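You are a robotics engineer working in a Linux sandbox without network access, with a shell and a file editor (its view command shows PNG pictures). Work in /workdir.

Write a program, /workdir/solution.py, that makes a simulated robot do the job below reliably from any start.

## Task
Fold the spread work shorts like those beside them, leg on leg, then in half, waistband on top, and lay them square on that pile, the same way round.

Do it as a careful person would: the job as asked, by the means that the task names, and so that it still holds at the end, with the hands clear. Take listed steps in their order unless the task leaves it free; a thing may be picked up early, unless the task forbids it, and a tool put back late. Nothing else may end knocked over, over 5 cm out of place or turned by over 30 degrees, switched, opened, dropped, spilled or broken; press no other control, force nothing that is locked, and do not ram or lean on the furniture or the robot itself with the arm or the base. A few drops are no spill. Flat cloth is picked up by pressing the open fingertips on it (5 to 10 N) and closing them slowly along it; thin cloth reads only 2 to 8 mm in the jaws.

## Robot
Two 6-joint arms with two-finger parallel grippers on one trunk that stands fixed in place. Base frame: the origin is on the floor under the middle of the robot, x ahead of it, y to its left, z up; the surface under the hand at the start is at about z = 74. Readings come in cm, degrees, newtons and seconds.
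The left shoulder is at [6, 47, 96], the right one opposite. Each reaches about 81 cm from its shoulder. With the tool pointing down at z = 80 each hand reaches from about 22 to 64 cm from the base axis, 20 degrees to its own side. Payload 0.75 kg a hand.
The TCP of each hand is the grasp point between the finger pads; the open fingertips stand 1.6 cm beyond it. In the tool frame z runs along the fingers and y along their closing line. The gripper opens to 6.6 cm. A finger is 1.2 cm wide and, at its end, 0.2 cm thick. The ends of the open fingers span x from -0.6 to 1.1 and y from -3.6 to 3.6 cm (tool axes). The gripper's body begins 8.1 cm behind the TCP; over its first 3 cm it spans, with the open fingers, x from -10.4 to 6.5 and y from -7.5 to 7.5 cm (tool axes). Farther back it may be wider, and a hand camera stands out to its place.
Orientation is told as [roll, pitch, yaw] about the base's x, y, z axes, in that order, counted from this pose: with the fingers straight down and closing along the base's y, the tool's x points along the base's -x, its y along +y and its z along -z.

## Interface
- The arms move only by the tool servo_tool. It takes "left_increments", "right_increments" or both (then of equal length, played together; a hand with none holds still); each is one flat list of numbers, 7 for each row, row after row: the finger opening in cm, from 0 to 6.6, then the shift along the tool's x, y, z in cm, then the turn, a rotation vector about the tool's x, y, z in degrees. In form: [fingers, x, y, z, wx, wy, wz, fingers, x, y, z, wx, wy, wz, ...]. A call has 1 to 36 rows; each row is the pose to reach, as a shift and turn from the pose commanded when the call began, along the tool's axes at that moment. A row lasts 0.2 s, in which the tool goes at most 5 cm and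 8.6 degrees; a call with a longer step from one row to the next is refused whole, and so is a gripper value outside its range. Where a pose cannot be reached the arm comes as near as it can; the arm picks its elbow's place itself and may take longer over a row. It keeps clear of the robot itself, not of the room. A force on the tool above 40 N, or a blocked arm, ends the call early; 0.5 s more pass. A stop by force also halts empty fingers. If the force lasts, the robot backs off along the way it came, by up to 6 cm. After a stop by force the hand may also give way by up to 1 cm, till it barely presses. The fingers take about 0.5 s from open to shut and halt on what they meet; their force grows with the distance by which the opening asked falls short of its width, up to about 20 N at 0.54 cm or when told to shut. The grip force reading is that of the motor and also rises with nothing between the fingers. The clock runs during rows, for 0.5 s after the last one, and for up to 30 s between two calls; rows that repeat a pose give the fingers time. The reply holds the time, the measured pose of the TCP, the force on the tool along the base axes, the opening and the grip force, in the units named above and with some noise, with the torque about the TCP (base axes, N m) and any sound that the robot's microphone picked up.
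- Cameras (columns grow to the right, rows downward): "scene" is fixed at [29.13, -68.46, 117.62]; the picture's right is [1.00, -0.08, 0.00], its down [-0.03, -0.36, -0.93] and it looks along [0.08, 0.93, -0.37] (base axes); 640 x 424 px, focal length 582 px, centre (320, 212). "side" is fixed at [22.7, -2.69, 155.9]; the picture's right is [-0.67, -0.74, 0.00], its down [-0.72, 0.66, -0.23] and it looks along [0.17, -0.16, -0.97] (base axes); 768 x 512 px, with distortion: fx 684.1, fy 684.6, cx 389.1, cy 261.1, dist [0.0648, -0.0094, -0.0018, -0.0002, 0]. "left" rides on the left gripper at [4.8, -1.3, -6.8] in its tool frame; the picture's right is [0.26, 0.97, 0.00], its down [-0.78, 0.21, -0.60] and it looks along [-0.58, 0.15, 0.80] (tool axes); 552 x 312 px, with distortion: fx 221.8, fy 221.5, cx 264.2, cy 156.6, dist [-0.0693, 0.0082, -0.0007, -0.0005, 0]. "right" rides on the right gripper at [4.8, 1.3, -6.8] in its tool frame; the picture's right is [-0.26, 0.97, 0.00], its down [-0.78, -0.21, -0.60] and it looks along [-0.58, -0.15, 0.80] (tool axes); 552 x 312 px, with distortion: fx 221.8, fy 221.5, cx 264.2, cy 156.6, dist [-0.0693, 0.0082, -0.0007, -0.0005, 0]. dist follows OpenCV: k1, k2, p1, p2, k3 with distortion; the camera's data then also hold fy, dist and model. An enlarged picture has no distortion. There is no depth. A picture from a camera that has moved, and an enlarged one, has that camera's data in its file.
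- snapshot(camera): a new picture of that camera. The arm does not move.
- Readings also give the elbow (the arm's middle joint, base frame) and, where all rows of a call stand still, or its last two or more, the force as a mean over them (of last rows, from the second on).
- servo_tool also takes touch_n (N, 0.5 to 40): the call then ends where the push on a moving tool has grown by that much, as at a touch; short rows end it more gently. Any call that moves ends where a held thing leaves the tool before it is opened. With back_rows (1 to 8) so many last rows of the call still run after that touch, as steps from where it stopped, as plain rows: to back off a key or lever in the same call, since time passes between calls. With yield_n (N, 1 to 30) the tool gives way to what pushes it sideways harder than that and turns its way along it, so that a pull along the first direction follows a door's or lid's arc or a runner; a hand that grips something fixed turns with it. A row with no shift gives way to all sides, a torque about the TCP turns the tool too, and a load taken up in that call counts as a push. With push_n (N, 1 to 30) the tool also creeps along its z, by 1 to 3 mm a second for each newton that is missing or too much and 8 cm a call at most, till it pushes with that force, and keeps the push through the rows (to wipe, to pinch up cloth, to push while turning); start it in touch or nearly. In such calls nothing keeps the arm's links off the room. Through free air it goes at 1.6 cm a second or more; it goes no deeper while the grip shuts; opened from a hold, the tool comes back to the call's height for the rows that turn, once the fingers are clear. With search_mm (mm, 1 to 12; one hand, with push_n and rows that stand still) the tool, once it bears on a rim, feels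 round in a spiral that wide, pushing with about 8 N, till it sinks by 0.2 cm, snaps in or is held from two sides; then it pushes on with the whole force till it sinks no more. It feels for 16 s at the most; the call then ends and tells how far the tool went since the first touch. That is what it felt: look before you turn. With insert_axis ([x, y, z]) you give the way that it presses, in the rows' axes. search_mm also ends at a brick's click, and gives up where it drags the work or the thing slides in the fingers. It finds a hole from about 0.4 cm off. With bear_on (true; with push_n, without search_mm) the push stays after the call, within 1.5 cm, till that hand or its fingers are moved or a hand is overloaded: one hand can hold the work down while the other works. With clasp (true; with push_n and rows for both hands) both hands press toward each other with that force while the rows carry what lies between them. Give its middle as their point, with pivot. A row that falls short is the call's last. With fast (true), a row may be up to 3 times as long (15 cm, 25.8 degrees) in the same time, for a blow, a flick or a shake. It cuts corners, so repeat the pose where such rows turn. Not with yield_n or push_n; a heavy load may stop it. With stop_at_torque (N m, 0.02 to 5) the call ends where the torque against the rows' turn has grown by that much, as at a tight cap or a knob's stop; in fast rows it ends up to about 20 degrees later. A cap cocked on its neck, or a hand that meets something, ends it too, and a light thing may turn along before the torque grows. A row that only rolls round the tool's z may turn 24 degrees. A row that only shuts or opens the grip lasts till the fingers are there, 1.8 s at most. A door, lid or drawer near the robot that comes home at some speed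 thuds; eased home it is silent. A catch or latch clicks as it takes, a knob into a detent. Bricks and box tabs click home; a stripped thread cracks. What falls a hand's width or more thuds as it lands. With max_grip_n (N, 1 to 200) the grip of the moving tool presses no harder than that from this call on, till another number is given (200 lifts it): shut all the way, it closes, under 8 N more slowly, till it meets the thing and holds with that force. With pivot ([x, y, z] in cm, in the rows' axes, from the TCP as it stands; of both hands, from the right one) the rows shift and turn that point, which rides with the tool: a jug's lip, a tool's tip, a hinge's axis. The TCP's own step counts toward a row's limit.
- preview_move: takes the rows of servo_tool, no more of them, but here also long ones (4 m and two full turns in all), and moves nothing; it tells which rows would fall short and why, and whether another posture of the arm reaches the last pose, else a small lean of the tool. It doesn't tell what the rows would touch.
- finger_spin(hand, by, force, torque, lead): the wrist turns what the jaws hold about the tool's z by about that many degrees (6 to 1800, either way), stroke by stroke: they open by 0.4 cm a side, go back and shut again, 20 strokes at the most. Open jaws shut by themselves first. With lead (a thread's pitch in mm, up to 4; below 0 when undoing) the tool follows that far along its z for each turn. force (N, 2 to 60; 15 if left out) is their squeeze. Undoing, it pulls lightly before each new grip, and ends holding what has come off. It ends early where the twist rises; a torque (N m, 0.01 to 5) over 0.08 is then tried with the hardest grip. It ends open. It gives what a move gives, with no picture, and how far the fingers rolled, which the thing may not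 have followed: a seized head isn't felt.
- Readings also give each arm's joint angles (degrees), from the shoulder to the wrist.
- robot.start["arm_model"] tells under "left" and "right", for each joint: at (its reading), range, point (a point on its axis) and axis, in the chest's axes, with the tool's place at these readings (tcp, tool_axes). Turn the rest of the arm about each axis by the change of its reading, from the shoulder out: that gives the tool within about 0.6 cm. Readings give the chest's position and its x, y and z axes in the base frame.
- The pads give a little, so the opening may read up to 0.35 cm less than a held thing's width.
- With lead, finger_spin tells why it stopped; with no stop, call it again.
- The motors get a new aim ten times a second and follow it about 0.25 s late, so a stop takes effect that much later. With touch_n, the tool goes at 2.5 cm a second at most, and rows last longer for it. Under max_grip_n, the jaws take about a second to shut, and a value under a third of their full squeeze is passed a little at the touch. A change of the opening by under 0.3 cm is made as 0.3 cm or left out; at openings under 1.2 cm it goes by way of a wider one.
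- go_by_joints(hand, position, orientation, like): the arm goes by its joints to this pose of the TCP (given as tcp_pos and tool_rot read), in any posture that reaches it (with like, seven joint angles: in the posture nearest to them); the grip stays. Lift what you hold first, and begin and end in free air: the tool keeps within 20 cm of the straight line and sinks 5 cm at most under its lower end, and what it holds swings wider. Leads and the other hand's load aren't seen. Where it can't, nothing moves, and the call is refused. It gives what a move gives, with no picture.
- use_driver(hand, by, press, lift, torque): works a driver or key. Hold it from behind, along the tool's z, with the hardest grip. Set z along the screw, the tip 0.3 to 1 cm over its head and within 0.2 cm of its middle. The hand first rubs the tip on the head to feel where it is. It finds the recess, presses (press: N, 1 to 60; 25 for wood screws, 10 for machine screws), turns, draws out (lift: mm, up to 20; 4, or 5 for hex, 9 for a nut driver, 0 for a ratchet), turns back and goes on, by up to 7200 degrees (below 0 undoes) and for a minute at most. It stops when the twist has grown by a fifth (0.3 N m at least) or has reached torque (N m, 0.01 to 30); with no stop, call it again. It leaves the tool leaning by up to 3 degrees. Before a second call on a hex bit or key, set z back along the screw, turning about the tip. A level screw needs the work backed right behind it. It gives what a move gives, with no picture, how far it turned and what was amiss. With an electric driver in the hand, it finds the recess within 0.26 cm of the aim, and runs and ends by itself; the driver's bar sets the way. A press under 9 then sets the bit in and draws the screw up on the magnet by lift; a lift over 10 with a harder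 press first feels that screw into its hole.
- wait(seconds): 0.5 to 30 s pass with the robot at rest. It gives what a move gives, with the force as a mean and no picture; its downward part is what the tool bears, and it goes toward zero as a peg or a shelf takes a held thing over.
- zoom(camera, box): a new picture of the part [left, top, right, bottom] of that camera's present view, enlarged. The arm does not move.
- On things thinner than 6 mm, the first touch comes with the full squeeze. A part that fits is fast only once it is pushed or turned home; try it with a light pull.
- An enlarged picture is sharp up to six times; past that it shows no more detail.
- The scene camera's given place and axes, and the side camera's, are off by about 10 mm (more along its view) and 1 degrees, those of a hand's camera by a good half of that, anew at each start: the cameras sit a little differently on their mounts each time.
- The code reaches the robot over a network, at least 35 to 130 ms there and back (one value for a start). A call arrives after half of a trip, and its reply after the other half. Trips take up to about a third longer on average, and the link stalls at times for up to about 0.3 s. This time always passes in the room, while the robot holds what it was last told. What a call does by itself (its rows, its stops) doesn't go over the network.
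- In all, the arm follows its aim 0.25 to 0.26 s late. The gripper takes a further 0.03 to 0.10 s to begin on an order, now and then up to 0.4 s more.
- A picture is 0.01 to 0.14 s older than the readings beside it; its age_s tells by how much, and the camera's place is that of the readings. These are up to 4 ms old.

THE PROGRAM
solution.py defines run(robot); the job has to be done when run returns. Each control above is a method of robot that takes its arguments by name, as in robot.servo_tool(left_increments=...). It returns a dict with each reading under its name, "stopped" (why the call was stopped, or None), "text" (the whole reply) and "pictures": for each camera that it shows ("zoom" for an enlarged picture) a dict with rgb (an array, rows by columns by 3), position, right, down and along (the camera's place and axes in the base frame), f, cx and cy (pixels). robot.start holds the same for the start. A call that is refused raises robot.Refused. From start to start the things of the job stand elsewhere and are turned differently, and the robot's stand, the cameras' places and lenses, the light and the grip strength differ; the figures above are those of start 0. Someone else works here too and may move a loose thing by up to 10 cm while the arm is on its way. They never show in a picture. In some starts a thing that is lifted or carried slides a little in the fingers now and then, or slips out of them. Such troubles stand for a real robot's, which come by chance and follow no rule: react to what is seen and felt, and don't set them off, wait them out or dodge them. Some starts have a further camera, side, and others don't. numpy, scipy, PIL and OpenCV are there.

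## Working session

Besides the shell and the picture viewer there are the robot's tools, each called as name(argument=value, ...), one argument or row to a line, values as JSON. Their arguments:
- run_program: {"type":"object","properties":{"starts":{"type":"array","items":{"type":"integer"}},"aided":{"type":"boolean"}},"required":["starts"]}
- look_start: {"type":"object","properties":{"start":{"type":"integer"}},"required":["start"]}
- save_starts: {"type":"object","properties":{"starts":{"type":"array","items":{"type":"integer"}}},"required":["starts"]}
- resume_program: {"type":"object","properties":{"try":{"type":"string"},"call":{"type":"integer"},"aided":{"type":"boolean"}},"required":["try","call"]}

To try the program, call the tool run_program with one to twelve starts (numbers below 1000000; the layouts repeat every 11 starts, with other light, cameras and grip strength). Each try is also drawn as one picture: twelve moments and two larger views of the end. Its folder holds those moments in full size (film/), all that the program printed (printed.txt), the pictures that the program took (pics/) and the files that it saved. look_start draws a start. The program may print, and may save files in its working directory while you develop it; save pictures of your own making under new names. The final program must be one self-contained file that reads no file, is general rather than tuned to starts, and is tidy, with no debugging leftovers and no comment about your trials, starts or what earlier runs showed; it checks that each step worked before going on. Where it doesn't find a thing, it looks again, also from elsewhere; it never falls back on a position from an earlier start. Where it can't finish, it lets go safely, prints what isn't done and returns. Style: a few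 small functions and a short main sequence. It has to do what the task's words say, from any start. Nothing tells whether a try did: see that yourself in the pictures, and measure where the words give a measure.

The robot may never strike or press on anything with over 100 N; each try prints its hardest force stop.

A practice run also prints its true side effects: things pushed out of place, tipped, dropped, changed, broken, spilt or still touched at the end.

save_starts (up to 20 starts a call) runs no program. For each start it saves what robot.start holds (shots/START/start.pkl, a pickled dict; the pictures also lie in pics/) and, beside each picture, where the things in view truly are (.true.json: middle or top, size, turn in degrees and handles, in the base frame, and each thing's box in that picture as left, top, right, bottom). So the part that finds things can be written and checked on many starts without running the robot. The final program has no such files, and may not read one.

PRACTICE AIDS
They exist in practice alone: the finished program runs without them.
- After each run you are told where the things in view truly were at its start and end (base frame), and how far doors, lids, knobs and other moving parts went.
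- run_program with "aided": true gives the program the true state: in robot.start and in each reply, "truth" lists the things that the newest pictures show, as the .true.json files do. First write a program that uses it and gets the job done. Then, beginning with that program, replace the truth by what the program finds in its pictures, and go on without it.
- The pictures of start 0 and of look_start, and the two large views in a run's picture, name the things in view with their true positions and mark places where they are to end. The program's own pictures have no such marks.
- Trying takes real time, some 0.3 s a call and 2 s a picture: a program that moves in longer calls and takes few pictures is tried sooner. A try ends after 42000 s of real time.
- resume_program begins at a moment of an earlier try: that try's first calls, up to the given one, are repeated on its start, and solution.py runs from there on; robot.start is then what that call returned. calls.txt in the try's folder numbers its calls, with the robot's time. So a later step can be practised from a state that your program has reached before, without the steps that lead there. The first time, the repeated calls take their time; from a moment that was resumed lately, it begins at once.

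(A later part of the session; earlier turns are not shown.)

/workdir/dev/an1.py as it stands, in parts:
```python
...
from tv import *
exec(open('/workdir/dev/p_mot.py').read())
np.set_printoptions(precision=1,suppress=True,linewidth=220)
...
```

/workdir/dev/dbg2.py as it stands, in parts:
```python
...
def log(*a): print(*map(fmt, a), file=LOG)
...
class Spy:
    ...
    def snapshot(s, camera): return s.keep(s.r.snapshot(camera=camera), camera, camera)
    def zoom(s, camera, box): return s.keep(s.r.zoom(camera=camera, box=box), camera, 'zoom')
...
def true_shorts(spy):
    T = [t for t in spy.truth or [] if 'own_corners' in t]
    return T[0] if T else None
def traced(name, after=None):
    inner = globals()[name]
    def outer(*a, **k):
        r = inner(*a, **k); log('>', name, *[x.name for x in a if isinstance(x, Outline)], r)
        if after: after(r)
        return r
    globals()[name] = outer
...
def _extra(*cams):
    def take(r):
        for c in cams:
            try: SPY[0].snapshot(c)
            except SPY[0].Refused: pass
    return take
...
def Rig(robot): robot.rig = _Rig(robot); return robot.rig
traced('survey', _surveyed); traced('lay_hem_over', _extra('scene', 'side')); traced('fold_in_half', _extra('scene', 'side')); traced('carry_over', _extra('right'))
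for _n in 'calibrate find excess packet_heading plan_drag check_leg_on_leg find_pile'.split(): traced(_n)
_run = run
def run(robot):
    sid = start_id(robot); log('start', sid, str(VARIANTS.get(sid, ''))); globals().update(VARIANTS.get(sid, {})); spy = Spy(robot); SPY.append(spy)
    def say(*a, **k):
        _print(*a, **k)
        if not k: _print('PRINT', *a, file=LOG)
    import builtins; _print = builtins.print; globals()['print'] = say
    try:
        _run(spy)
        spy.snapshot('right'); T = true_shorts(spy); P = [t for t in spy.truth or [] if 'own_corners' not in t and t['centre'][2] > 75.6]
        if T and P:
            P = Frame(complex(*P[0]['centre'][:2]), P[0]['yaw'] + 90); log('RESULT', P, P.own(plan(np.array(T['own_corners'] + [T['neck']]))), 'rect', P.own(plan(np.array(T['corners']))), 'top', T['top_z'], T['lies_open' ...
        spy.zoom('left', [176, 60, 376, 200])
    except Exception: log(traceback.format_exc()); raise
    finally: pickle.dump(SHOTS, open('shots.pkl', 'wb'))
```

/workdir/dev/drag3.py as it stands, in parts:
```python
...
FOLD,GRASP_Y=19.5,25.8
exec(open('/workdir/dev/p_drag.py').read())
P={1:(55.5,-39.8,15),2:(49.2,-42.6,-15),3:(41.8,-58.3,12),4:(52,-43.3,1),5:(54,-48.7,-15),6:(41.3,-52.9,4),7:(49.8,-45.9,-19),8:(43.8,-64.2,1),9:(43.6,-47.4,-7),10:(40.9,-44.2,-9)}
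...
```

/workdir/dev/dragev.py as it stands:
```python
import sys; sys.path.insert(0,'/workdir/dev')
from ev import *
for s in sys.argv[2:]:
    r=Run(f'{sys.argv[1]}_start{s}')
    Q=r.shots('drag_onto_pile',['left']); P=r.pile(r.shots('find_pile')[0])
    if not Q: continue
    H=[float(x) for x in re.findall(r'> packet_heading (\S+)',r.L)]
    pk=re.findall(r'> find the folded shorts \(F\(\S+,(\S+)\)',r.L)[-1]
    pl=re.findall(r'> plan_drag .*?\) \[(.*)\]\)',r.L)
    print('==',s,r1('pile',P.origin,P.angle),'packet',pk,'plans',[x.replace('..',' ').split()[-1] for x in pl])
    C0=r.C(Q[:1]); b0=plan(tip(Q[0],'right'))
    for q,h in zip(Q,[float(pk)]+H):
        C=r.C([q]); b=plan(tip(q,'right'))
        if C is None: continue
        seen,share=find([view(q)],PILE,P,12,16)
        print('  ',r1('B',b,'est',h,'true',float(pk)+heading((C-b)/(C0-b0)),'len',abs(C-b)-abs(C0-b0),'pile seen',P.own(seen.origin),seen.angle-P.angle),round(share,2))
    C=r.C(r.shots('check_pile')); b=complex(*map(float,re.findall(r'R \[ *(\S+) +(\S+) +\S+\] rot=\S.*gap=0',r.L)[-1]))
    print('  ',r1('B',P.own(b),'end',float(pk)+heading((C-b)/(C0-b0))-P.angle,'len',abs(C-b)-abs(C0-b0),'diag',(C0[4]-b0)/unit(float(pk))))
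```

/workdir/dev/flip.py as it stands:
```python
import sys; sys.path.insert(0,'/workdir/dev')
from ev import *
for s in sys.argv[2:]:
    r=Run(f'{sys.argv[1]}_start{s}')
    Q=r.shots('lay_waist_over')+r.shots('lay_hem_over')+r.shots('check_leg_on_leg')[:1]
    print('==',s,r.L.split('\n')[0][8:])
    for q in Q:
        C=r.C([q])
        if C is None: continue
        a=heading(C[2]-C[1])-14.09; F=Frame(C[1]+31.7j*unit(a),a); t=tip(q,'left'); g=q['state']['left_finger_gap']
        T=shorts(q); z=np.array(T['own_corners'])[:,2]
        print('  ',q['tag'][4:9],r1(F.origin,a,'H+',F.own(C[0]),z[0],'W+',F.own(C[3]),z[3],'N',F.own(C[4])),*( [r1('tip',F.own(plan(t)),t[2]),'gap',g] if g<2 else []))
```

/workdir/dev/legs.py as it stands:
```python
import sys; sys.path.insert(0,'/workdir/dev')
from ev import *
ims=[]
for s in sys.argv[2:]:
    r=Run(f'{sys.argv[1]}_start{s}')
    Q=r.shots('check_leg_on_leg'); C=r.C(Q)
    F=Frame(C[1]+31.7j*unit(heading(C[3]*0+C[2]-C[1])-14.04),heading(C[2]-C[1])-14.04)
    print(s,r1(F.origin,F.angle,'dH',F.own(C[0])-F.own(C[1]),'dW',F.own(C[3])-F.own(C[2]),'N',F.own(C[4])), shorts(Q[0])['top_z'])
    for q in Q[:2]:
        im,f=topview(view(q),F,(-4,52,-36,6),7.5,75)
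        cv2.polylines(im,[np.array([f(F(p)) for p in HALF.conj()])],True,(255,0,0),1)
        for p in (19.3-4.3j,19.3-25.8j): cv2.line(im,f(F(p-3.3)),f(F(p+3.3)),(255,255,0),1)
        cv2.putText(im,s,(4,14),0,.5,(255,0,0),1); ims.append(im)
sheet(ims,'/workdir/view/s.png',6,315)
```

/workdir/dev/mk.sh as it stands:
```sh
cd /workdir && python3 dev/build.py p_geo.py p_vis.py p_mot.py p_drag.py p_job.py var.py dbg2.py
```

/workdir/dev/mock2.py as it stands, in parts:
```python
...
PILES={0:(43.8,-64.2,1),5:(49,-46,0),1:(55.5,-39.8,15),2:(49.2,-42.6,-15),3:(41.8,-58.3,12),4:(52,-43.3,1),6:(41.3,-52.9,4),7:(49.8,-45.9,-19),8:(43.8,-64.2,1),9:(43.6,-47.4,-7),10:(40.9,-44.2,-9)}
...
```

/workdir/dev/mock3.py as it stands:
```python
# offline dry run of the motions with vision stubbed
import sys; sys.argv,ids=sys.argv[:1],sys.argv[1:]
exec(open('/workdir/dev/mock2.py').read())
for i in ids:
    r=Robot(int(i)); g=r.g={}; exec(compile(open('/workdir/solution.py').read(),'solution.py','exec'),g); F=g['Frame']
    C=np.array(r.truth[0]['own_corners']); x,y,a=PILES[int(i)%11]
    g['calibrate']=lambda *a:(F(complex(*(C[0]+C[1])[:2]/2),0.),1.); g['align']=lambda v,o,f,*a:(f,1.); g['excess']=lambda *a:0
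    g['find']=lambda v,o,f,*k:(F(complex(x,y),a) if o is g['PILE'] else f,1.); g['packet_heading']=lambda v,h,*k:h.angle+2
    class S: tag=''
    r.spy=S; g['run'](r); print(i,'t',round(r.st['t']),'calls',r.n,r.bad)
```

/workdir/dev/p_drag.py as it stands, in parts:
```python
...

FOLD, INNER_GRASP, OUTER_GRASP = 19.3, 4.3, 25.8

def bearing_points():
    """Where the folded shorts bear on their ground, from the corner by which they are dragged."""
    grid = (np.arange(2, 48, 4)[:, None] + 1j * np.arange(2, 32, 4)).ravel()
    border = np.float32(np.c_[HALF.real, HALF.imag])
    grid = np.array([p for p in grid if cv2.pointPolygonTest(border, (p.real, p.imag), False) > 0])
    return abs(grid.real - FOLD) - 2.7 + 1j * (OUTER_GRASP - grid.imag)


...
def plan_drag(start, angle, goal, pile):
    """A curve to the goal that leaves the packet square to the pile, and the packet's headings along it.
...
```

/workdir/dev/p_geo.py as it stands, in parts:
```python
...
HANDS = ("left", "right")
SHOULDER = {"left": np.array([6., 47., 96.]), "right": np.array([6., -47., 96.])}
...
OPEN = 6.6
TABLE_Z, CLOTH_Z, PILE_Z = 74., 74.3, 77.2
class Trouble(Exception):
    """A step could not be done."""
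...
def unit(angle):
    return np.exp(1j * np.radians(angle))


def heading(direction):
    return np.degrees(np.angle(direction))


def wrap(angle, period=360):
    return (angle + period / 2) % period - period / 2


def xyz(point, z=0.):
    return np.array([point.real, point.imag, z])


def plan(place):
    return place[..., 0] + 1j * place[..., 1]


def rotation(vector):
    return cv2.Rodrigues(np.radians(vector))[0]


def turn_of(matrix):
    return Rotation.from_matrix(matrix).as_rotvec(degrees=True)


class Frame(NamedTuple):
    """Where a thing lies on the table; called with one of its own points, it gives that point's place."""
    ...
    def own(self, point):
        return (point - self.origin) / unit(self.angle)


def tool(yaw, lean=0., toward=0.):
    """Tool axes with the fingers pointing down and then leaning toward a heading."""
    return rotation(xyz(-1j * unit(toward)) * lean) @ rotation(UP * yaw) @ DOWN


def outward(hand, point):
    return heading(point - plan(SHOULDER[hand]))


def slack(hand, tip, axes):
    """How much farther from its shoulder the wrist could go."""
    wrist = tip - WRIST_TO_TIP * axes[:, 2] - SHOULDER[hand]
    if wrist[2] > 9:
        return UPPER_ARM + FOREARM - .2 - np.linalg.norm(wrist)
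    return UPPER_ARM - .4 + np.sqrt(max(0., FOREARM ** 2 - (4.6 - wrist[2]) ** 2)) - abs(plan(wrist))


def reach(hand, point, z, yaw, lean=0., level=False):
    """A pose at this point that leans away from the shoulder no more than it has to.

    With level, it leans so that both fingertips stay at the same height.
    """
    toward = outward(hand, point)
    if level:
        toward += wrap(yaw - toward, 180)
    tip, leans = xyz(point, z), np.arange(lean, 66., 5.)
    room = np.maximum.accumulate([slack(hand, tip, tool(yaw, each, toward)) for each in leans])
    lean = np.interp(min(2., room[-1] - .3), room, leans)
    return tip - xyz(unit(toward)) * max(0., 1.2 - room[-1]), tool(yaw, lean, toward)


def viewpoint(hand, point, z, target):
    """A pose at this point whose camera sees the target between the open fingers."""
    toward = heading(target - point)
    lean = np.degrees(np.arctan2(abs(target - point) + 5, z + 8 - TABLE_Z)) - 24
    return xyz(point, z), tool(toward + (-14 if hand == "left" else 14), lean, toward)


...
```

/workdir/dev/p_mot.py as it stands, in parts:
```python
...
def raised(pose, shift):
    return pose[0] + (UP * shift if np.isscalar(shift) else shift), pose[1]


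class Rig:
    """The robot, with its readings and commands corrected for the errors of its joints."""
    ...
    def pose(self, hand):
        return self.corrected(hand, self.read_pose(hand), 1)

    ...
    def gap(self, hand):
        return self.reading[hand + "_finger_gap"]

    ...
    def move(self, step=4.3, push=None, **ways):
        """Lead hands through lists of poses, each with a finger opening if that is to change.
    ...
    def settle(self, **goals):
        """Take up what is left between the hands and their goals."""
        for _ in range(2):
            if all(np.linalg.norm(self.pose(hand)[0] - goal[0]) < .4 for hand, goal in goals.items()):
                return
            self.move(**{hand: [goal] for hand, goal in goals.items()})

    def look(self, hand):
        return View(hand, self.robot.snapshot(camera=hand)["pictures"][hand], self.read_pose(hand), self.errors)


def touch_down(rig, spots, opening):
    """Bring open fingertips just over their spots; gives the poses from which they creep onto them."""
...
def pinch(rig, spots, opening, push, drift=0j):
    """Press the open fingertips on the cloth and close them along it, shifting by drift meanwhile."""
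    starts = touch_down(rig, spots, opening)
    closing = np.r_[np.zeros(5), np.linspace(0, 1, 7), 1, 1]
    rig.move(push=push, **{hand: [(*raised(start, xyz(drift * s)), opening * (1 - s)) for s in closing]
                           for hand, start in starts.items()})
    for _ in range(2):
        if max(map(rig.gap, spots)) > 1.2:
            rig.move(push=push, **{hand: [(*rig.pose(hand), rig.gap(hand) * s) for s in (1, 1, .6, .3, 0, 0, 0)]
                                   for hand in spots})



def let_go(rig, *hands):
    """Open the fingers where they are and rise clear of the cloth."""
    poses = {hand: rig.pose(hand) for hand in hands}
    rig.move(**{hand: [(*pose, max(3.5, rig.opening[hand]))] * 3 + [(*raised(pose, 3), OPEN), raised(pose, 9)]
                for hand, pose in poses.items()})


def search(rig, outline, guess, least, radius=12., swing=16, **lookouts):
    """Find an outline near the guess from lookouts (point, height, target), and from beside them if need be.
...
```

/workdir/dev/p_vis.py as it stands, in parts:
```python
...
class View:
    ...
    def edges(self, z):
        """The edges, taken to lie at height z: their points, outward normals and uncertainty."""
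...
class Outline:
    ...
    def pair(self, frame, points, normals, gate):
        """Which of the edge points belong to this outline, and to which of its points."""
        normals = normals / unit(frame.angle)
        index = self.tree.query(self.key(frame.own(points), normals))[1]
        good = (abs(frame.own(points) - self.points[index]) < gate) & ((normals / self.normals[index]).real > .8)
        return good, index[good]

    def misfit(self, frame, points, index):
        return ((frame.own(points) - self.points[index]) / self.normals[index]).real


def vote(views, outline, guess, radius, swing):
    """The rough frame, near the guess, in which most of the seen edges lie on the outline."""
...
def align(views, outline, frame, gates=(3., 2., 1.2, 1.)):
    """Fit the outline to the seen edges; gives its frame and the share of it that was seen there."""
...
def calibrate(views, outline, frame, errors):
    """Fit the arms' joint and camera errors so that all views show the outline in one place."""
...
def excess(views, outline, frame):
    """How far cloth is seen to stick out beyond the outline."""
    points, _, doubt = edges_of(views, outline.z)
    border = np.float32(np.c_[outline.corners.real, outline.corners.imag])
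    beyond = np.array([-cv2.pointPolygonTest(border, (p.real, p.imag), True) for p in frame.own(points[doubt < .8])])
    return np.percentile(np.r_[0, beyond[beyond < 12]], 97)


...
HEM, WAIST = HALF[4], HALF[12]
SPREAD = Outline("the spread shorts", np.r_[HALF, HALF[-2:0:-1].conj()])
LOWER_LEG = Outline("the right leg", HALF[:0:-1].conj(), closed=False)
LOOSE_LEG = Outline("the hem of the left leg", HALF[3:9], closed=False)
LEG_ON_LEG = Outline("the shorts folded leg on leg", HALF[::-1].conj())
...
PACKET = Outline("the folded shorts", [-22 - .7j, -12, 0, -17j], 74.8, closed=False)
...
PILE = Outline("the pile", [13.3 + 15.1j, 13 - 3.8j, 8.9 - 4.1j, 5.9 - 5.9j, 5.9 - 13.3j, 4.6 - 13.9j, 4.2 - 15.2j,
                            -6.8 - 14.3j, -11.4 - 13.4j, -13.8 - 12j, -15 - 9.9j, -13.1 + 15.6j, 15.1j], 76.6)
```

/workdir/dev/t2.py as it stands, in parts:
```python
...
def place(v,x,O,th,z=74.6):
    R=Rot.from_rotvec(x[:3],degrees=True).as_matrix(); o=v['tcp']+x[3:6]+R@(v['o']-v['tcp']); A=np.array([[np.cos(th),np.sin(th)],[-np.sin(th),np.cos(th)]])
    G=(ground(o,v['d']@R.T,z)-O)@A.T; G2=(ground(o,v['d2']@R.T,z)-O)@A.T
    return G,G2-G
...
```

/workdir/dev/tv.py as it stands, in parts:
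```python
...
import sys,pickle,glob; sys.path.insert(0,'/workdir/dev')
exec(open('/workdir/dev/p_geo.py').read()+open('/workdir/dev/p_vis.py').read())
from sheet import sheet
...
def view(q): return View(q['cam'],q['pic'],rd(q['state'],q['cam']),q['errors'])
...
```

```bash
cd /workdir; cp -r dev dev_016
python3 - <<'E'
import re
p='/workdir/dev/p_geo.py'; s=open(p).read()
a=s.index('def reach('); b=s.index('def viewpoint(')
s=s[:a]+'''def leaning(hand, tip, axes, toward):
    """The pose leaned toward a heading as far as it takes for the arm to reach it."""
    hinge, leans = xyz(-1j * unit(toward)), np.arange(0, 66., 5.)
    room = np.maximum.accumulate([slack(hand, tip, rotation(hinge * lean) @ axes) for lean in leans])
    lean = np.interp(min(2., room[-1] - .3), room, leans)
    return tip - xyz(unit(toward)) * max(0., 1.2 - room[-1]), rotation(hinge * lean) @ axes


def reach(hand, point, z, yaw, lean=0., level=False):
    """A pose at this point that leans away from the shoulder no more than it has to.

    With level, it leans so that both fingertips stay at the same height.
    """
    toward = outward(hand, point)
    if level:
        toward += wrap(yaw - toward, 180)
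    return leaning(hand, xyz(point, z), tool(yaw, lean, toward), toward)


'''+s[b:]
open(p,'w').write(s)
p='/workdir/dev/p_mot.py'; s=open(p).read()
s=s.replace('for hand in spots})\n\n\n\ndef','for hand in spots})\n\n\ndef'); open(p,'w').write(s)
p='/workdir/dev/p_drag.py'; s=open(p).read()
s=s.replace('FOLD, INNER_GRASP, OUTER_GRASP = 19.3, 4.3, 25.8','''# Where the left and the right hand take the half fold, in the frame of the spread shorts.
GRASP = {"left": 20.5 - 5.3j, "right": 19.7 - 25.8j}''')
s=s.replace('return abs(grid.real - FOLD) - 2.7 + 1j * (OUTER_GRASP - grid.imag)','return abs(grid.real - GRASP["right"].real) - 2.7 - 1j * (GRASP["right"].imag + grid.imag)')
open(p,'w').write(s)
E
cat > dev/p_job.py <<'E'
# ---------------------------------------------------------------- the job

SURVEY = [(30 + 26j, 112, 46 + 10j), (48 + 40j, 104, 42 + 8j), (28 + 20j, 92, 50 + 16j),
          (54 + 24j, 97, 50 + 2j), (36 + 44j, 96, 52 + 22j)]
WATCH = (42 - 20j, 104, 47 + 8j)
EMPTY = .06
NIP, NIP_INSET, NIP_PUSH = 4.2, 1.4, 10
WAIST_AIM, HEM_AIM = .7 + 1.4j, .3 + .4j
FOLD_PUSH, DRAG_Z, STRETCH, TOP, ROLL = 9, 82., -.2, (27, 103), 25


def survey(rig):
    """Look at the spread shorts from many sides, to find them and the errors of both arms."""
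    for _ in range(3):
        views = [rig.look(hand) for hand in HANDS]
        for point, z, target in SURVEY:
            rig.move(left=[viewpoint("left", point, z, target)],
                     right=[viewpoint("right", point.conjugate(), z, target.conjugate())])
            views += [rig.look(hand) for hand in HANDS]
        shorts, agreement = calibrate(views, SPREAD, vote(views, SPREAD, Frame(23, 0), 30, 32), rig.errors)
        if agreement > .88 and align(views, SPREAD, shorts)[1] > .7:
            return shorts
        rig.errors.update({hand: np.zeros(12) for hand in HANDS})
    raise Trouble("could not find the spread shorts")


def find_spread(rig, guess):
    return search(rig, SPREAD, guess, .5, left=(guess(21 + 15j), 100, guess(34 + 9j)), right=WATCH)[0]


def out_of_reach(shorts):
    """By how much the left hand falls short of the far waist corner, or comes too near the robot at the hem."""
    return max(abs(shorts(46 - 14j) - plan(SHOULDER["left"])) - 72.5, 22.5 - shorts(2 - 30j).real)


def slide_into_reach(rig, shorts):
    """Slide the shorts under the fingertips to where the left hand reaches all their corners."""
    for attempt in range(4):
        if out_of_reach(shorts) < attempt / 2:
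            return shorts
        goal = Frame(np.clip(shorts.origin.real, 22.5, 23.5) + 27.5j, 0.)
        shift = goal(25.5) - shorts(25.5)
        # A pull in line with their middle does not turn them.
        spot = 25.5 + 18 * (1j + np.clip(np.cos(np.angle(shift / unit(shorts.angle))) + shorts.angle / 25, -.3, .3))
        tip, axes = touch_down(rig, {"left": reach("left", shorts(spot), TABLE_Z, -60, level=True)}, OPEN)["left"]
        shift = goal(spot) - shorts(spot)
        rig.move(push=4, step=2.8, left=[(tip, axes)] * 6 + [(tip + xyz(shift + unit(heading(shift))), axes)])
        rig.move(left=[raised(rig.pose("left"), 8)])
        shorts = find_spread(rig, goal)
    if out_of_reach(shorts) > 2:
        raise Trouble("could not slide the shorts into reach")
    return shorts


def take_corner(rig, corner, inward):
    """Pinch a corner with the left hand and lift it a little; gives the hand's yaw, or None if it is empty."""
    middle = corner + inward * (NIP_INSET + NIP / 2)
    yaw = outward("left", middle)
    yaw += wrap(heading(inward) - 90 - yaw, 180)
    axes = reach("left", corner, TABLE_Z, yaw, level=True)[1]
    pinch(rig, {"left": (xyz(middle, TABLE_Z), axes)}, NIP, NIP_PUSH, inward * NIP / 2)
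    rig.move(left=[raised(rig.pose("left"), 3.5)] * 2)
    if rig.gap("left") > EMPTY:
        return yaw
    let_go(rig, "left")


def grip_depth(rig):
    """How far from its corner the cloth is held: a whole pleat reads thick, the bare tip of the corner thin."""
    return (NIP_INSET + NIP) * np.interp(rig.gap("left"), [.24, .44], [.1, 1.])


def carry_over(rig, yaw, goal, z, goal_yaw, height, lean=0.):
    """Carry the held corner in an arc to the goal; tells whether it is still held there."""
    start, way = rig.pose("left")[0], []
    for phase in np.linspace(0, np.pi, 15)[1:]:
        s = (1 - np.cos(phase)) / 2
        turned = yaw + (goal_yaw - yaw) * s
        tip, axes = reach("left", plan(start) + (goal - plan(start)) * s,
                          start[2] + (z - start[2]) * s + height * np.sin(phase), turned)
        way.append((tip, rotation(xyz(1j * unit(turned)) * lean * s) @ axes))
    rig.move(left=way)
    if rig.gap("left") > EMPTY:
        rig.settle(left=way[-1])
    return rig.gap("left") > EMPTY


def lay_waist_over(rig, shorts):
    """Lay the left corner of the waistband on the right one."""
    inward = -.6 - .8j
    for _ in range(3):
        yaw = take_corner(rig, shorts(WAIST), inward * unit(shorts.angle))
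        if yaw is not None:
            shorts = search(rig, LOWER_LEG, shorts, .45, right=WATCH)[0]
            goal = shorts((WAIST + inward * grip_depth(rig)).conjugate() + WAIST_AIM)
            held = carry_over(rig, yaw, goal, 77.3, -28, 10)
            let_go(rig, "left")
            if held:
                return shorts
        shorts = find_spread(rig, shorts)
    raise Trouble("could not keep hold of the waistband")


def lay_hem_over(rig, shorts):
    """Lay the left hem taut on the right one, and brush the pinched corner out."""
    inward = .6 - .8j
    guess = Frame(shorts(24 + 25j) - HEM * unit(shorts.angle - 47), shorts.angle - 47)
    for _ in range(3):
        leg = search(rig, LOOSE_LEG, guess, .55, swing=24, left=(shorts(14 + 12j), 100, shorts(25 + 12j)))[0]
        yaw = take_corner(rig, leg(HEM), inward * unit(leg.angle))
        if yaw is None:
            continue
        shorts = search(rig, LOWER_LEG, shorts, .45, right=WATCH)[0]
        goal = shorts((HEM + inward * grip_depth(rig)).conjugate() + HEM_AIM)
        if carry_over(rig, yaw, complex(max(goal.real, 22.5), goal.imag), 76.8, -15, 14.5, lean=13):
            tip, axes = rig.pose("left")
            stroke = [(xyz(plan(tip) - 1j * way, z), axes) for way, z in ((2.5, 76.2), (5, 75.6), (10, 75.6), (10, 85))]
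            rig.move(step=2.7, left=[(tip, axes, OPEN)] * 2 + stroke)
            return shorts
        let_go(rig, "left")
    raise Trouble("could not keep hold of the hem")


def check_leg_on_leg(rig, shorts):
    """Make sure that the legs lie on each other; gives their place."""
    seen, views = search(rig, LEG_ON_LEG, shorts, .4, left=(shorts(14 + 6j), 102, shorts(25 - 8j)), right=WATCH)
    if excess(views, LEG_ON_LEG, seen) > 5.5:
        raise Trouble("the legs do not lie on each other")
    return shorts if abs(seen(20 - 15j) - shorts(20 - 15j)) < 2 else seen


def find_pile(rig):
    pile = search(rig, PILE, Frame(47 - 50j, 0), .45, 26, 32, right=(28 - 48j, 108, 48 - 48j))[0]
    return search(rig, PILE, pile, .65, right=(pile(-9), 106, pile(0)))[0]


def holding(line, z, width):
    """Both hands' poses on the half fold, the left hand at the line's origin.

    They never twist about the closing line, which would work the cloth out of the jaws.
    """
    places = {"left": (line(0), line.angle - 90), "right": (line(-1j * width), line.angle + 90)}
    return {hand: leaning(hand, xyz(point, z), tool(yaw, ROLL, yaw), line.angle) for hand, (point, yaw) in places.items()}


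def line_through(left, right):
    return Frame(left, heading(left - right) - 90), abs(left - right)


def move_fold(rig, way, width, **how):
    poses = [holding(line, z, width) for line, z in way]
    rig.move(**{hand: [pose[hand] for pose in poses] for hand in HANDS}, **how)


def take_half_fold(rig, shorts):
    """Pinch both legs at the half fold with both hands and lift it a little; gives its line and width."""
    for least in (.45, .35, EMPTY):
        line, width = line_through(*(shorts(GRASP[hand]) for hand in HANDS))
        move_fold(rig, [(line, 90)], width)
        pinch(rig, holding(line, TABLE_Z + .3, width), OPEN, FOLD_PUSH)
        line, width = line_through(*map(rig.point, HANDS))
        move_fold(rig, [(line, 78), (line, 81)], width + STRETCH)
        if min(map(rig.gap, HANDS)) > least:
            return line, width + STRETCH
        move_fold(rig, [(line, 76.5)], width)
        let_go(rig, *HANDS)
        shorts = check_leg_on_leg(rig, shorts)
    raise Trouble("could not pinch the half fold")


def fold_in_half(rig, shorts):
    """Lift the shorts by the half fold and lay them down waistband up; the right hand holds on."""
    line, width = take_half_fold(rig, shorts)
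    end, (out, top) = Frame(38.5 + 12j, 7.), TOP
    move_fold(rig, [(Frame(line(.5 * (z - 81)), line.angle), z) for z in np.linspace(81, top, 8)[1:]], width)
    move_fold(rig, [(Frame(end(out), end.angle), top)] * 2, width, step=3)
    move_fold(rig, [(Frame(end(out * s), end.angle), np.interp(s, [.08, 1], [77.5, top]))
                    for s in np.linspace(1, 0, 17)[1:]], width)
    if min(map(rig.gap, HANDS)) < EMPTY:
        raise Trouble("the shorts slipped out of a hand while being folded in half")
    let_go(rig, "left")
    return end.angle


def dragging(point, z, angle):
    """The right hand's pose on the packet's corner; close to its own base it leans clear of it."""
    return reach("right", point, z, angle + 90, np.interp(abs(point - plan(SHOULDER["right"])), [21, 30], [-10, 10]))


def drag_along(rig, poses, lookout):
    """Lead the held corner through the poses while the left hand goes to its lookout."""
    (tip, axes), (to_tip, to_axes) = rig.pose("left"), viewpoint("left", *lookout)
    rig.move(right=poses, left=[(tip + (to_tip - tip) * s, rotation(turn_of(to_axes @ axes.T) * s) @ axes)
                                for s in np.linspace(0, 1, len(poses) + 1)[1:]])
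    if rig.gap("right") < EMPTY:
        raise Trouble("the folded shorts slipped out of the hand")


def drag_onto_pile(rig, angle, pile):
    """Draw the folded shorts onto the pile, steering by what the left hand's camera sees."""
    held = Frame(rig.point("right"), angle)
    packet = search(rig, PACKET, Frame(held(24 + 25j), angle), .5, 5, left=(held(6 + 46j), 104, held(16 + 18j)))[0]
    diagonal, angle = -packet.own(held.origin), packet.angle
    middle = complex(diagonal.real - 12.8, (diagonal.imag - 5) / 2)
    for rest in (36, 21, 10, 0):
        path, angles = plan_drag(rig.point("right"), angle, pile(-middle), pile)
        if not rest:
            path, angles = plan_drag(path[0], angle, pile.origin - middle * unit(angles[-1]), pile)
        ahead = np.r_[np.cumsum(abs(np.diff(path))[::-1])[::-1], 0]
        stop = max(1, np.argmin(abs(ahead - rest)))
        poses = list(map(dragging, path, np.interp(ahead, [0, 14], [79.8, DRAG_Z]), angles))
        held = Frame(path[stop], angles[stop])
        drag_along(rig, poses[1:stop + 1], (held(15 + 15j) + 28j if rest > 30 else 38 + 2j, 110, held(15 + 15j)))
        if rest:
            angle = packet_heading(rig.look("left"), Frame(rig.point("right"), held.angle), diagonal, pile)
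    rig.settle(right=dragging(path[-1], 79.3, angles[-1]))
    let_go(rig, "right")


def packet_heading(view, held, diagonal, pile):
    """How the folded shorts have swung about the held corner, judged by their edges beside the pile."""
    points, normals, doubt = view.edges(PACKET.z)
    keep = (doubt < .8) & ((abs(pile.own(points).real) > 16) | (abs(pile.own(points).imag) > 18))
    angles, scores = held.angle + np.arange(-20, 20.1, .5), []
    for angle in angles:
        frame = Frame(held.origin + diagonal * unit(angle), angle)
        good, index = PACKET.pair(frame, points[keep], normals[keep], 3)
        scores.append(np.exp(-(PACKET.misfit(frame, points[keep][good], index) / 1.2) ** 2).sum())
    return angles[np.argmax(scores - .01 * (angles - held.angle) ** 2)]


def check_pile(rig, pile):
    seen, views = search(rig, PILE, pile, .3, 6, 8, right=(pile(-12), 109, pile(-5)))
    if excess(views, PILE, seen) > 4:
        raise Trouble("the shorts do not lie square on the pile")


def run(robot):
    rig = Rig(robot)
    try:
        shorts = slide_into_reach(rig, survey(rig))
        shorts = lay_hem_over(rig, lay_waist_over(rig, shorts))
        shorts = check_leg_on_leg(rig, shorts)
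        pile = find_pile(rig)
        drag_onto_pile(rig, fold_in_half(rig, shorts), pile)
        check_pile(rig, pile)
    except (Trouble, robot.Refused) as trouble:
        print("The job is not done:", trouble)
        let_go(rig, *HANDS)
E
cat dev/mock2.py; ls shots
```

```text
import sys, pickle, json, glob, os, numpy as np
from scipy.spatial.transform import Rotation as Rot
D=np.diag([-1.,1,-1])
PILES={0:(43.8,-64.2,1),5:(49,-46,0),1:(55.5,-39.8,15),2:(49.2,-42.6,-15),3:(41.8,-58.3,12),4:(52,-43.3,1),6:(41.3,-52.9,4),7:(49.8,-45.9,-19),8:(43.8,-64.2,1),9:(43.6,-47.4,-7),10:(40.9,-44.2,-9)}
class Robot:
    class Refused(Exception): pass
    def __init__(s,i):
        s.start=pickle.load(open(f'/workdir/shots/{i}/start.pkl','rb')); s.st=dict(s.start); s.st['text']=''
        s.truth=[t for f in glob.glob(f'/workdir/shots/{i}/pics/*.true.json') for t in json.load(open(f))['things']]; s.start['truth']=s.truth; s.n=0; s.bad=[]
        s.P={h:(np.array(s.st[h+'_tcp_pos'])+[0,0,.5],Rot.from_euler('z',s.st[h+'_tool_rot'][2],degrees=True).as_matrix()@D) for h in('left','right')}
        x,y,a=PILES[i%11]; s.truth=[t for t in s.truth if 'own_corners' in t][:1]+[dict(centre=[x,y,76.4],yaw=a-90)]; s.trace=[]
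    def servo_tool(s,**k):
        s.st=dict(s.st); s.n+=1; g=s.g
        for h in('left','right'):
            if h+'_increments' not in k: continue
            rows=np.reshape(k[h+'_increments'],(-1,7)); p0,R0=s.P[h]; p,R=p0,R0; assert len(rows)<=36; worst=[9,0,0]
            for r in rows:
                q,Q=p0+R0@r[1:4],R0@Rot.from_rotvec(r[4:],degrees=True).as_matrix()
                assert np.linalg.norm(q-p)<=5 and np.degrees(Rot.from_matrix(Q@R.T).magnitude())<=8.6 and 0<=r[0]<=6.6,(s.n,r)
                p,R=q,Q; tip=p+1.6*R[:,2]; T=g['joint_twists'](h,tip,R); fore=T[:3,3]; j5=np.degrees(np.arccos(fore@R[:,2]))
                j6=np.degrees(np.arctan2(np.cross(T[:3,4],R[:,1])@R[:,2],T[:3,4]@R[:,1]))
                worst=[min(worst[0],g['slack'](h,tip,R)),max(worst[1],j5),max(worst[2],abs(j6))]
            if worst[0]<.2 or worst[1]>120 or worst[2]>165: s.bad.append((s.n,s.spy.tag,h,np.round(worst,1).tolist(),np.round(tip).tolist()))
            s.P[h]=p,R; tip,R=g['sagged'](h,(p+1.6*R[:,2],R),1)
            if 'push_n' in k:
                dz=(tip[2]-74.2)/-R[2,2]; tip=tip+R[:,2]*dz; s.P[h]=(p+R[:,2]*(dz+1.2),s.P[h][1])
            s.st[h+'_tcp_pos']=list(tip-1.6*R[:,2]); s.st[h+'_tool_rot']=list(Rot.from_matrix(R@D).as_euler('xyz',degrees=True)); s.st[h+'_finger_gap']=max(.7,rows[-1,0])
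        s.st['t']+=.5+.2*len(rows); return s.st
    def snapshot(s,camera):
        tag=getattr(s,'spy',None) and s.spy.tag
        if tag in STATES: s.truth[0]=dict(own_corners=STATES[tag][:4],neck=STATES[tag][4],centre=[0,0,0],corners=STATES[tag][:4],top_z=0)
        if tag and tag.startswith(('drag','arr')): return dict(pictures=s.start['pictures'],truth=[])
        if tag in('end','ironed'):
            x,y=s.truth[1]['centre'][:2]; s.truth[0]=dict(own_corners=[[x+13,y-3,0]]*4,neck=[x,y,0],corners=[[0,0,0]]*4,top_z=0)
        return dict(pictures=s.start['pictures'],truth=s.truth)
    def zoom(s,camera,box): return dict(pictures=dict(zoom=s.start['pictures'][camera]),truth=s.truth)
STATES={'shifted':[[22.5,59,0],[22.5,-4.4,0],[70.5,7.6,0],[70.5,47,0],[70.5,27.3,0]],'first':[[47,50,0],[22.5,-4.4,0],[70.5,7.6,0],[70,8,0],[70.5,26,0]],
 'laid':[[51,-14.6,0],[51,-14.6,0],[61.6,-2.8,0],[61.6,-2.8,0],[61.5,15,0]]}
os.makedirs('/tmp/mock',exist_ok=True); os.chdir('/tmp/mock')
for i in sys.argv[1:]:
    r=Robot(int(i)); g=r.g={}; exec(compile(open('/workdir/solution.py').read(),'solution.py','exec'),g)
    C=np.array(r.truth[0]['own_corners']); g['calibrate']=lambda *a:(g['Frame'](complex(*(C[0]+C[1])[:2]/2),0.),1.)
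    Spy=g['Spy']
    def mk(robot): r.spy=Spy(robot); return r.spy
    g['Spy']=mk; g['run'](r)
    print(i,'t',round(r.st['t']),'calls',r.n,r.bad)
0
1
10
106
11
117
12
128
13
139
14
15
150
16
17
18
19
2
22
23
25
29
3
30
33
34
36
4
40
41
5
51
6
62
7
73
8
84
9
95
```

```bash
cd /workdir; sed -i 's/+ shorts.angle \/ 25/- shorts.angle \/ 25/' dev/p_job.py
cat > dev/var.py <<'E'
_n = dict(NIP=3.2, NIP_INSET=1.3, NIP_PUSH=7); _p = dict(TOP=(20.5, 94.5)); _m = dict(TOP=(23.5, 98.5))
VARIANTS = {11: _p, 12: {}, 13: _n, 14: _p, 15: dict(_p, **_n), 16: _m, 17: {}, 18: _p, 8: {}, 9: _m, 10: dict(_m, **_n), 19: _m}
E
python3 - <<'E'
p='/workdir/dev/dbg2.py'; s=open(p).read()
a=s.index("        spy.snapshot('right'); T = true_shorts"); b=s.index("    except Exception")
s=s[:a]+'''        def result(name):
            spy.snapshot('right'); T = true_shorts(spy); P = [t for t in spy.truth or [] if 'own_corners' not in t and t['centre'][2] > 75.6]
            if T and P:
                P = Frame(complex(*P[0]['centre'][:2]), P[0]['yaw'] + 90); log(name, P, P.own(plan(np.array(T['own_corners'] + [T['neck']]))), 'rect', P.own(plan(np.array(T['corners']))), np.array(T['corners'])[:, 2], 'mid', P.own(complex(*T['centre'][:2])), 'top', T['top_z'])
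        result('RESULT'); spy.zoom('left', [176, 60, 376, 200])
        if PILES and PAT:
            pile, rig = PILES[0], spy.rig
            for p in (-11.3 + 10j, -11.3 - 8j):
                st = touch_down(rig, {'right': reach('right', pile(p), 79.3, pile.angle, level=True)}, OPEN)['right']
                rig.move(push=5, right=[st] * 9); rig.move(right=[raised(rig.pose('right'), 6)])
            rig.move(right=[viewpoint('right', pile(-12), 109, pile(-5))]); result('PATTED'); spy.zoom('left', [176, 60, 376, 200])
'''+s[b:]
s=s.replace("packet_heading plan_drag check_leg_on_leg find_pile'.split(): traced(_n)","packet_heading plan_drag check_leg_on_leg take_half_fold'.split(): traced(_n)\nPILES = []; PAT = True; traced('find_pile', PILES.append)")
s=s.replace("; traced('carry_over', _extra('right'))","")
open(p,'w').write(s)
p='/workdir/dev/mock2.py'; s=open(p).read()
s=s.replace("PILES={0:(43.8,-64.2,1),5:(49,-46,0)","PILES={0:(53.7,-60.1,-5),5:(54,-48.7,-15)"); open(p,'w').write(s)
E
sh dev/mk.sh; python3 dev/mock3.py 11 12 13 14 15 16 17 18 8 9 10 19 2>&1 | tail -20; python3 dev/mock3.py 12 >/dev/null; grep -vE "^ #|> find" /tmp/mock/log.txt | cut -c1-170 | sed -E 's/F=\[[^]]*\]//g' | sed -n '7,60p'
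```

```text
11 t 113 calls 52 []
12 t 108 calls 52 []
13 t 110 calls 52 []
14 t 111 calls 52 []
15 t 108 calls 52 []
16 t 109 calls 52 []
17 t 110 calls 52 []
18 t 109 calls 52 []
8 t 114 calls 52 []
9 t 108 calls 52 []
10 t 107 calls 52 []
19 t 113 calls 52 []
> survey F((27.5+12j),0.0)
calib Frame(origin=(27.5+12.000000000000002j), angle=(0.0)) Frame(origin=(27.5+12.000000000000002j), angle=(-0.2990357999668411))
  #19 t=14.2 (2.3) n=9 L [48.5 30.  76.2] rot=[  0   0 -60]  gap=6.6  ['']
  #20 t=14.9 (0.7) n=1 L [48.5 30.  75.4] rot=[  0   0 -60]  gap=6.6  ['']
  #21 t=18.0 (3.1) n=13 L [44.3 46.5 74.2] rot=[  0   0 -60]  gap=6.6 push ['']
  #22 t=19.1 (1.1) n=3 L [44.2 46.5 82.2] rot=[  0   0 -60]  gap=6.6  ['']
  #23 t=21.2 (2.1) n=8 L [ 44.5  42.5 100. ] rot=[  1  -5 -39]  gap=6.6 n=8 R [ 42. -20. 104.] rot=[ -4 -17  95]  gap=6.6  ['']
  #26 t=23.9 (2.7) n=11 L [69.4 44.4 76.2] rot=[  0 -31 -37]  gap=4.2  ['']
  #27 t=24.6 (0.7) n=1 L [69.4 44.4 75.4] rot=[  0 -31 -37]  gap=4.2  ['']
  #28 t=27.9 (3.3) n=14 L [68.  42.8 74.2] rot=[  0 -31 -37]  gap=0.7 push ['']
  #29 t=29.0 (1.1) n=3 L [68.  42.8 77.7] rot=[  0 -31 -37]  gap=0.7  ['']
  #31 t=32.7 (3.7) n=16 L [68.8 13.7 77.3] rot=[  0 -39 -28]  gap=0.7  ['']
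  #32 t=34.4 (1.7) n=6 L [68.8 13.7 86.3] rot=[  0 -39 -28]  gap=6.6  ['']
  #33 t=37.1 (2.7) n=11 L [ 37.5  39.5 100. ] rot=[  0  -1 -14]  gap=6.6  ['']
  #35 t=39.4 (2.3) n=9 L [46.9 49.1 76.2] rot=[  0   0 -10]  gap=4.2  ['']
  #36 t=40.1 (0.7) n=1 L [46.9 49.1 75.4] rot=[  0   0 -10]  gap=4.2  ['']
  #37 t=43.4 (3.3) n=14 L [46.5 47.  74.2] rot=[  0   0 -10]  gap=0.7 push ['']
  #38 t=44.5 (1.1) n=3 L [46.5 47.  77.7] rot=[  0   0 -10]  gap=0.7  ['']
  #40 t=49.4 (4.9) n=22 L [27.2  0.7 76.8] rot=[  0  13 -15]  gap=0.7  ['']
  #41 t=51.7 (2.3) n=9 L [25.3 -4.5 85.1] rot=[  0  13 -15]  gap=6.6  ['']
> lay_hem_over F((23.5+27.5j),0.0)
  #44 t=54.6 (2.9) n=12 L [ 37.5  33.5 102. ] rot=[  2  -8 -66]  gap=6.6  ['']
> check_leg_on_leg F((23.5+27.5j),0.0)
  #47 t=57.5 (2.9) n=12 R [ 28. -48. 108.] rot=[-2 -7 14]  gap=6.6  ['']
  #49 t=59.2 (1.7) n=6 R [ 46.8 -42.1 106. ] rot=[ 1  5 29]  gap=6.6  ['']
  #51 t=61.9 (2.7) n=11 L [44.  22.2 90. ] rot=[  0 -25 -92]  gap=6.6 n=11 R [43.2  1.7 90. ] rot=[  0 -25  88]  gap=6.6  ['']
  #52 t=63.6 (1.7) n=6 L [44.  22.2 76.5] rot=[  0 -25 -92]  gap=6.6 n=6 R [43.2  1.7 76.5] rot=[  0 -25  88]  gap=6.6  ['']
  #53 t=64.3 (0.7) n=1 L [44.  22.2 75.7] rot=[  0 -25 -92]  gap=6.6 n=1 R [43.2  1.7 75.7] rot=[  0 -25  88]  gap=6.6  ['']
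  #54 t=67.6 (3.3) n=14 L [44.  22.2 74.2] rot=[  0 -25 -92]  gap=0.7 n=14 R [43.2  1.7 74.2] rot=[  0 -25  88]  gap=0.7 push ['']
  #55 t=68.7 (1.1) n=3 L [44.  22.2 81. ] rot=[  0 -25 -92]  gap=0.7 n=3 R [43.2  1.9 81. ] rot=[  0 -25  88]  gap=0.7  ['']
> take_half_fold (F((44+22.2j),-2.2) 20.2)
  #56 t=71.2 (2.5) n=10 L [ 55.   21.7 103. ] rot=[  0 -25 -92]  gap=0.7 n=10 R [ 54.2   1.5 103. ] rot=[-39 -20 103]  gap=0.7  ['']
  #57 t=73.1 (1.9) n=7 L [ 65.3  15.3 103. ] rot=[ 35 -21 -97]  gap=0.7 n=7 R [ 67.8  -4.8 103. ] rot=[-61 -13 119]  gap=0.7  ['']
  #58 t=76.8 (3.7) n=16 L [38.5 12.  77.5] rot=[  0 -25 -83]  gap=0.7 n=16 R [41.  -8.1 77.5] rot=[  0 -25  97]  gap=0.7  ['']
  #59 t=78.5 (1.7) n=6 L [38.5 12.  86.5] rot=[  0 -25 -83]  gap=6.6  ['']
> fold_in_half 7.0
  #62 t=80.8 (2.3) n=9 L [ 41.3  38.3 104. ] rot=[  5 -18 -78]  gap=6.6  ['']
> plan_drag ([(41-8.1j)..(47.3-52.4j)] [7.0..15.0])
  #64 t=83.3 (2.5) n=10 L [ 51.8  27.6 110. ] rot=[   3  -12 -104]  gap=6.6 n=10 R [ 55.3 -22.1  82. ] rot=[ -9   4 140]  gap=0.7  ['']
> plan_drag ([(55.3-22.1j)..(47.3-52.4j)] [52.4..15.1])
  #66 t=85.2 (1.9) n=7 L [ 36.    4.8 110.1] rot=[  3 -10 -54]  gap=6.6 n=7 R [ 59.7 -35.3  82. ] rot=[ -8   6 140]  gap=0.7  ['']
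> plan_drag ([(59.7-35.3j)..(47.3-52.4j)] [52.5..15.1])
  #68 t=86.7 (1.5) n=5 L [ 38.    2.1 110. ] rot=[  5 -18 -67]  gap=6.6 n=5 R [ 54.3 -46.2  81.3] rot=[ -9   5 121]  gap=0.7  ['']
> plan_drag ([54.3-46.2j 53.2-47.7j 52.2-48.9j 51.3-49.9j 50.4-50.6j 49.5-51.3j 48.5-51.8j 47.3-52.4j] [32.9 29.9 27.6 25.5 23.5 21.4 19.  16.2])
> plan_drag ([54.3-46.2j 52.6-48.4j 51.2-50.j  50.1-51.1j 49.2-51.8j 48.5-52.2j 47.9-52.4j 47.5-52.5j] [32.9 28.6 25.3 22.8 20.8 19.2 17.9 17. ])
  #70 t=88.6 (1.9) n=7 L [ 38.   2. 110.] rot=[  6 -21 -76]  gap=6.6 n=7 R [ 47.5 -52.5  79.8] rot=[ -9   4 107]  gap=0.7  ['']
  #71 t=89.3 (0.7) n=1 R [ 47.5 -52.5  79.3] rot=[ -9   4 107]  gap=0.7  ['']
  #72 t=91.0 (1.7) n=6 R [ 47.5 -52.5  88.3] rot=[ -9   4 107]  gap=6.6  ['']
  #73 t=93.7 (2.7) n=11 R [ 43.9 -42.9 109. ] rot=[ 2  8 29]  gap=6.6  ['']
RESULT F((55.5-39.8j),15.0) [ -5.4+87.9j -21.8+26.7j  27.5+25.7j  37.6+63.6j  32.7+44.9j] rect [-21.8+26.7j  27.5+25.7j  37.6+63.6j  -5.4+87.9j] [74.6 74.7 75.1 74.7] mid
  #77 t=96.0 (2.3) n=9 R [ 42.  -33.1  81.5] rot=[ 0  0 15]  gap=6.6  ['']
  #78 t=96.7 (0.7) n=1 R [ 42.  -33.1  80.7] rot=[ 0  0 15]  gap=6.6  ['']
  #79 t=99.0 (2.3) n=9 R [ 42.  -33.1  74.2] rot=[ 0  0 15]  gap=6.6 push ['']
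  #80 t=99.9 (0.9) n=2 R [ 42.  -33.1  80.2] rot=[ 0  0 15]  gap=6.6  ['']
```

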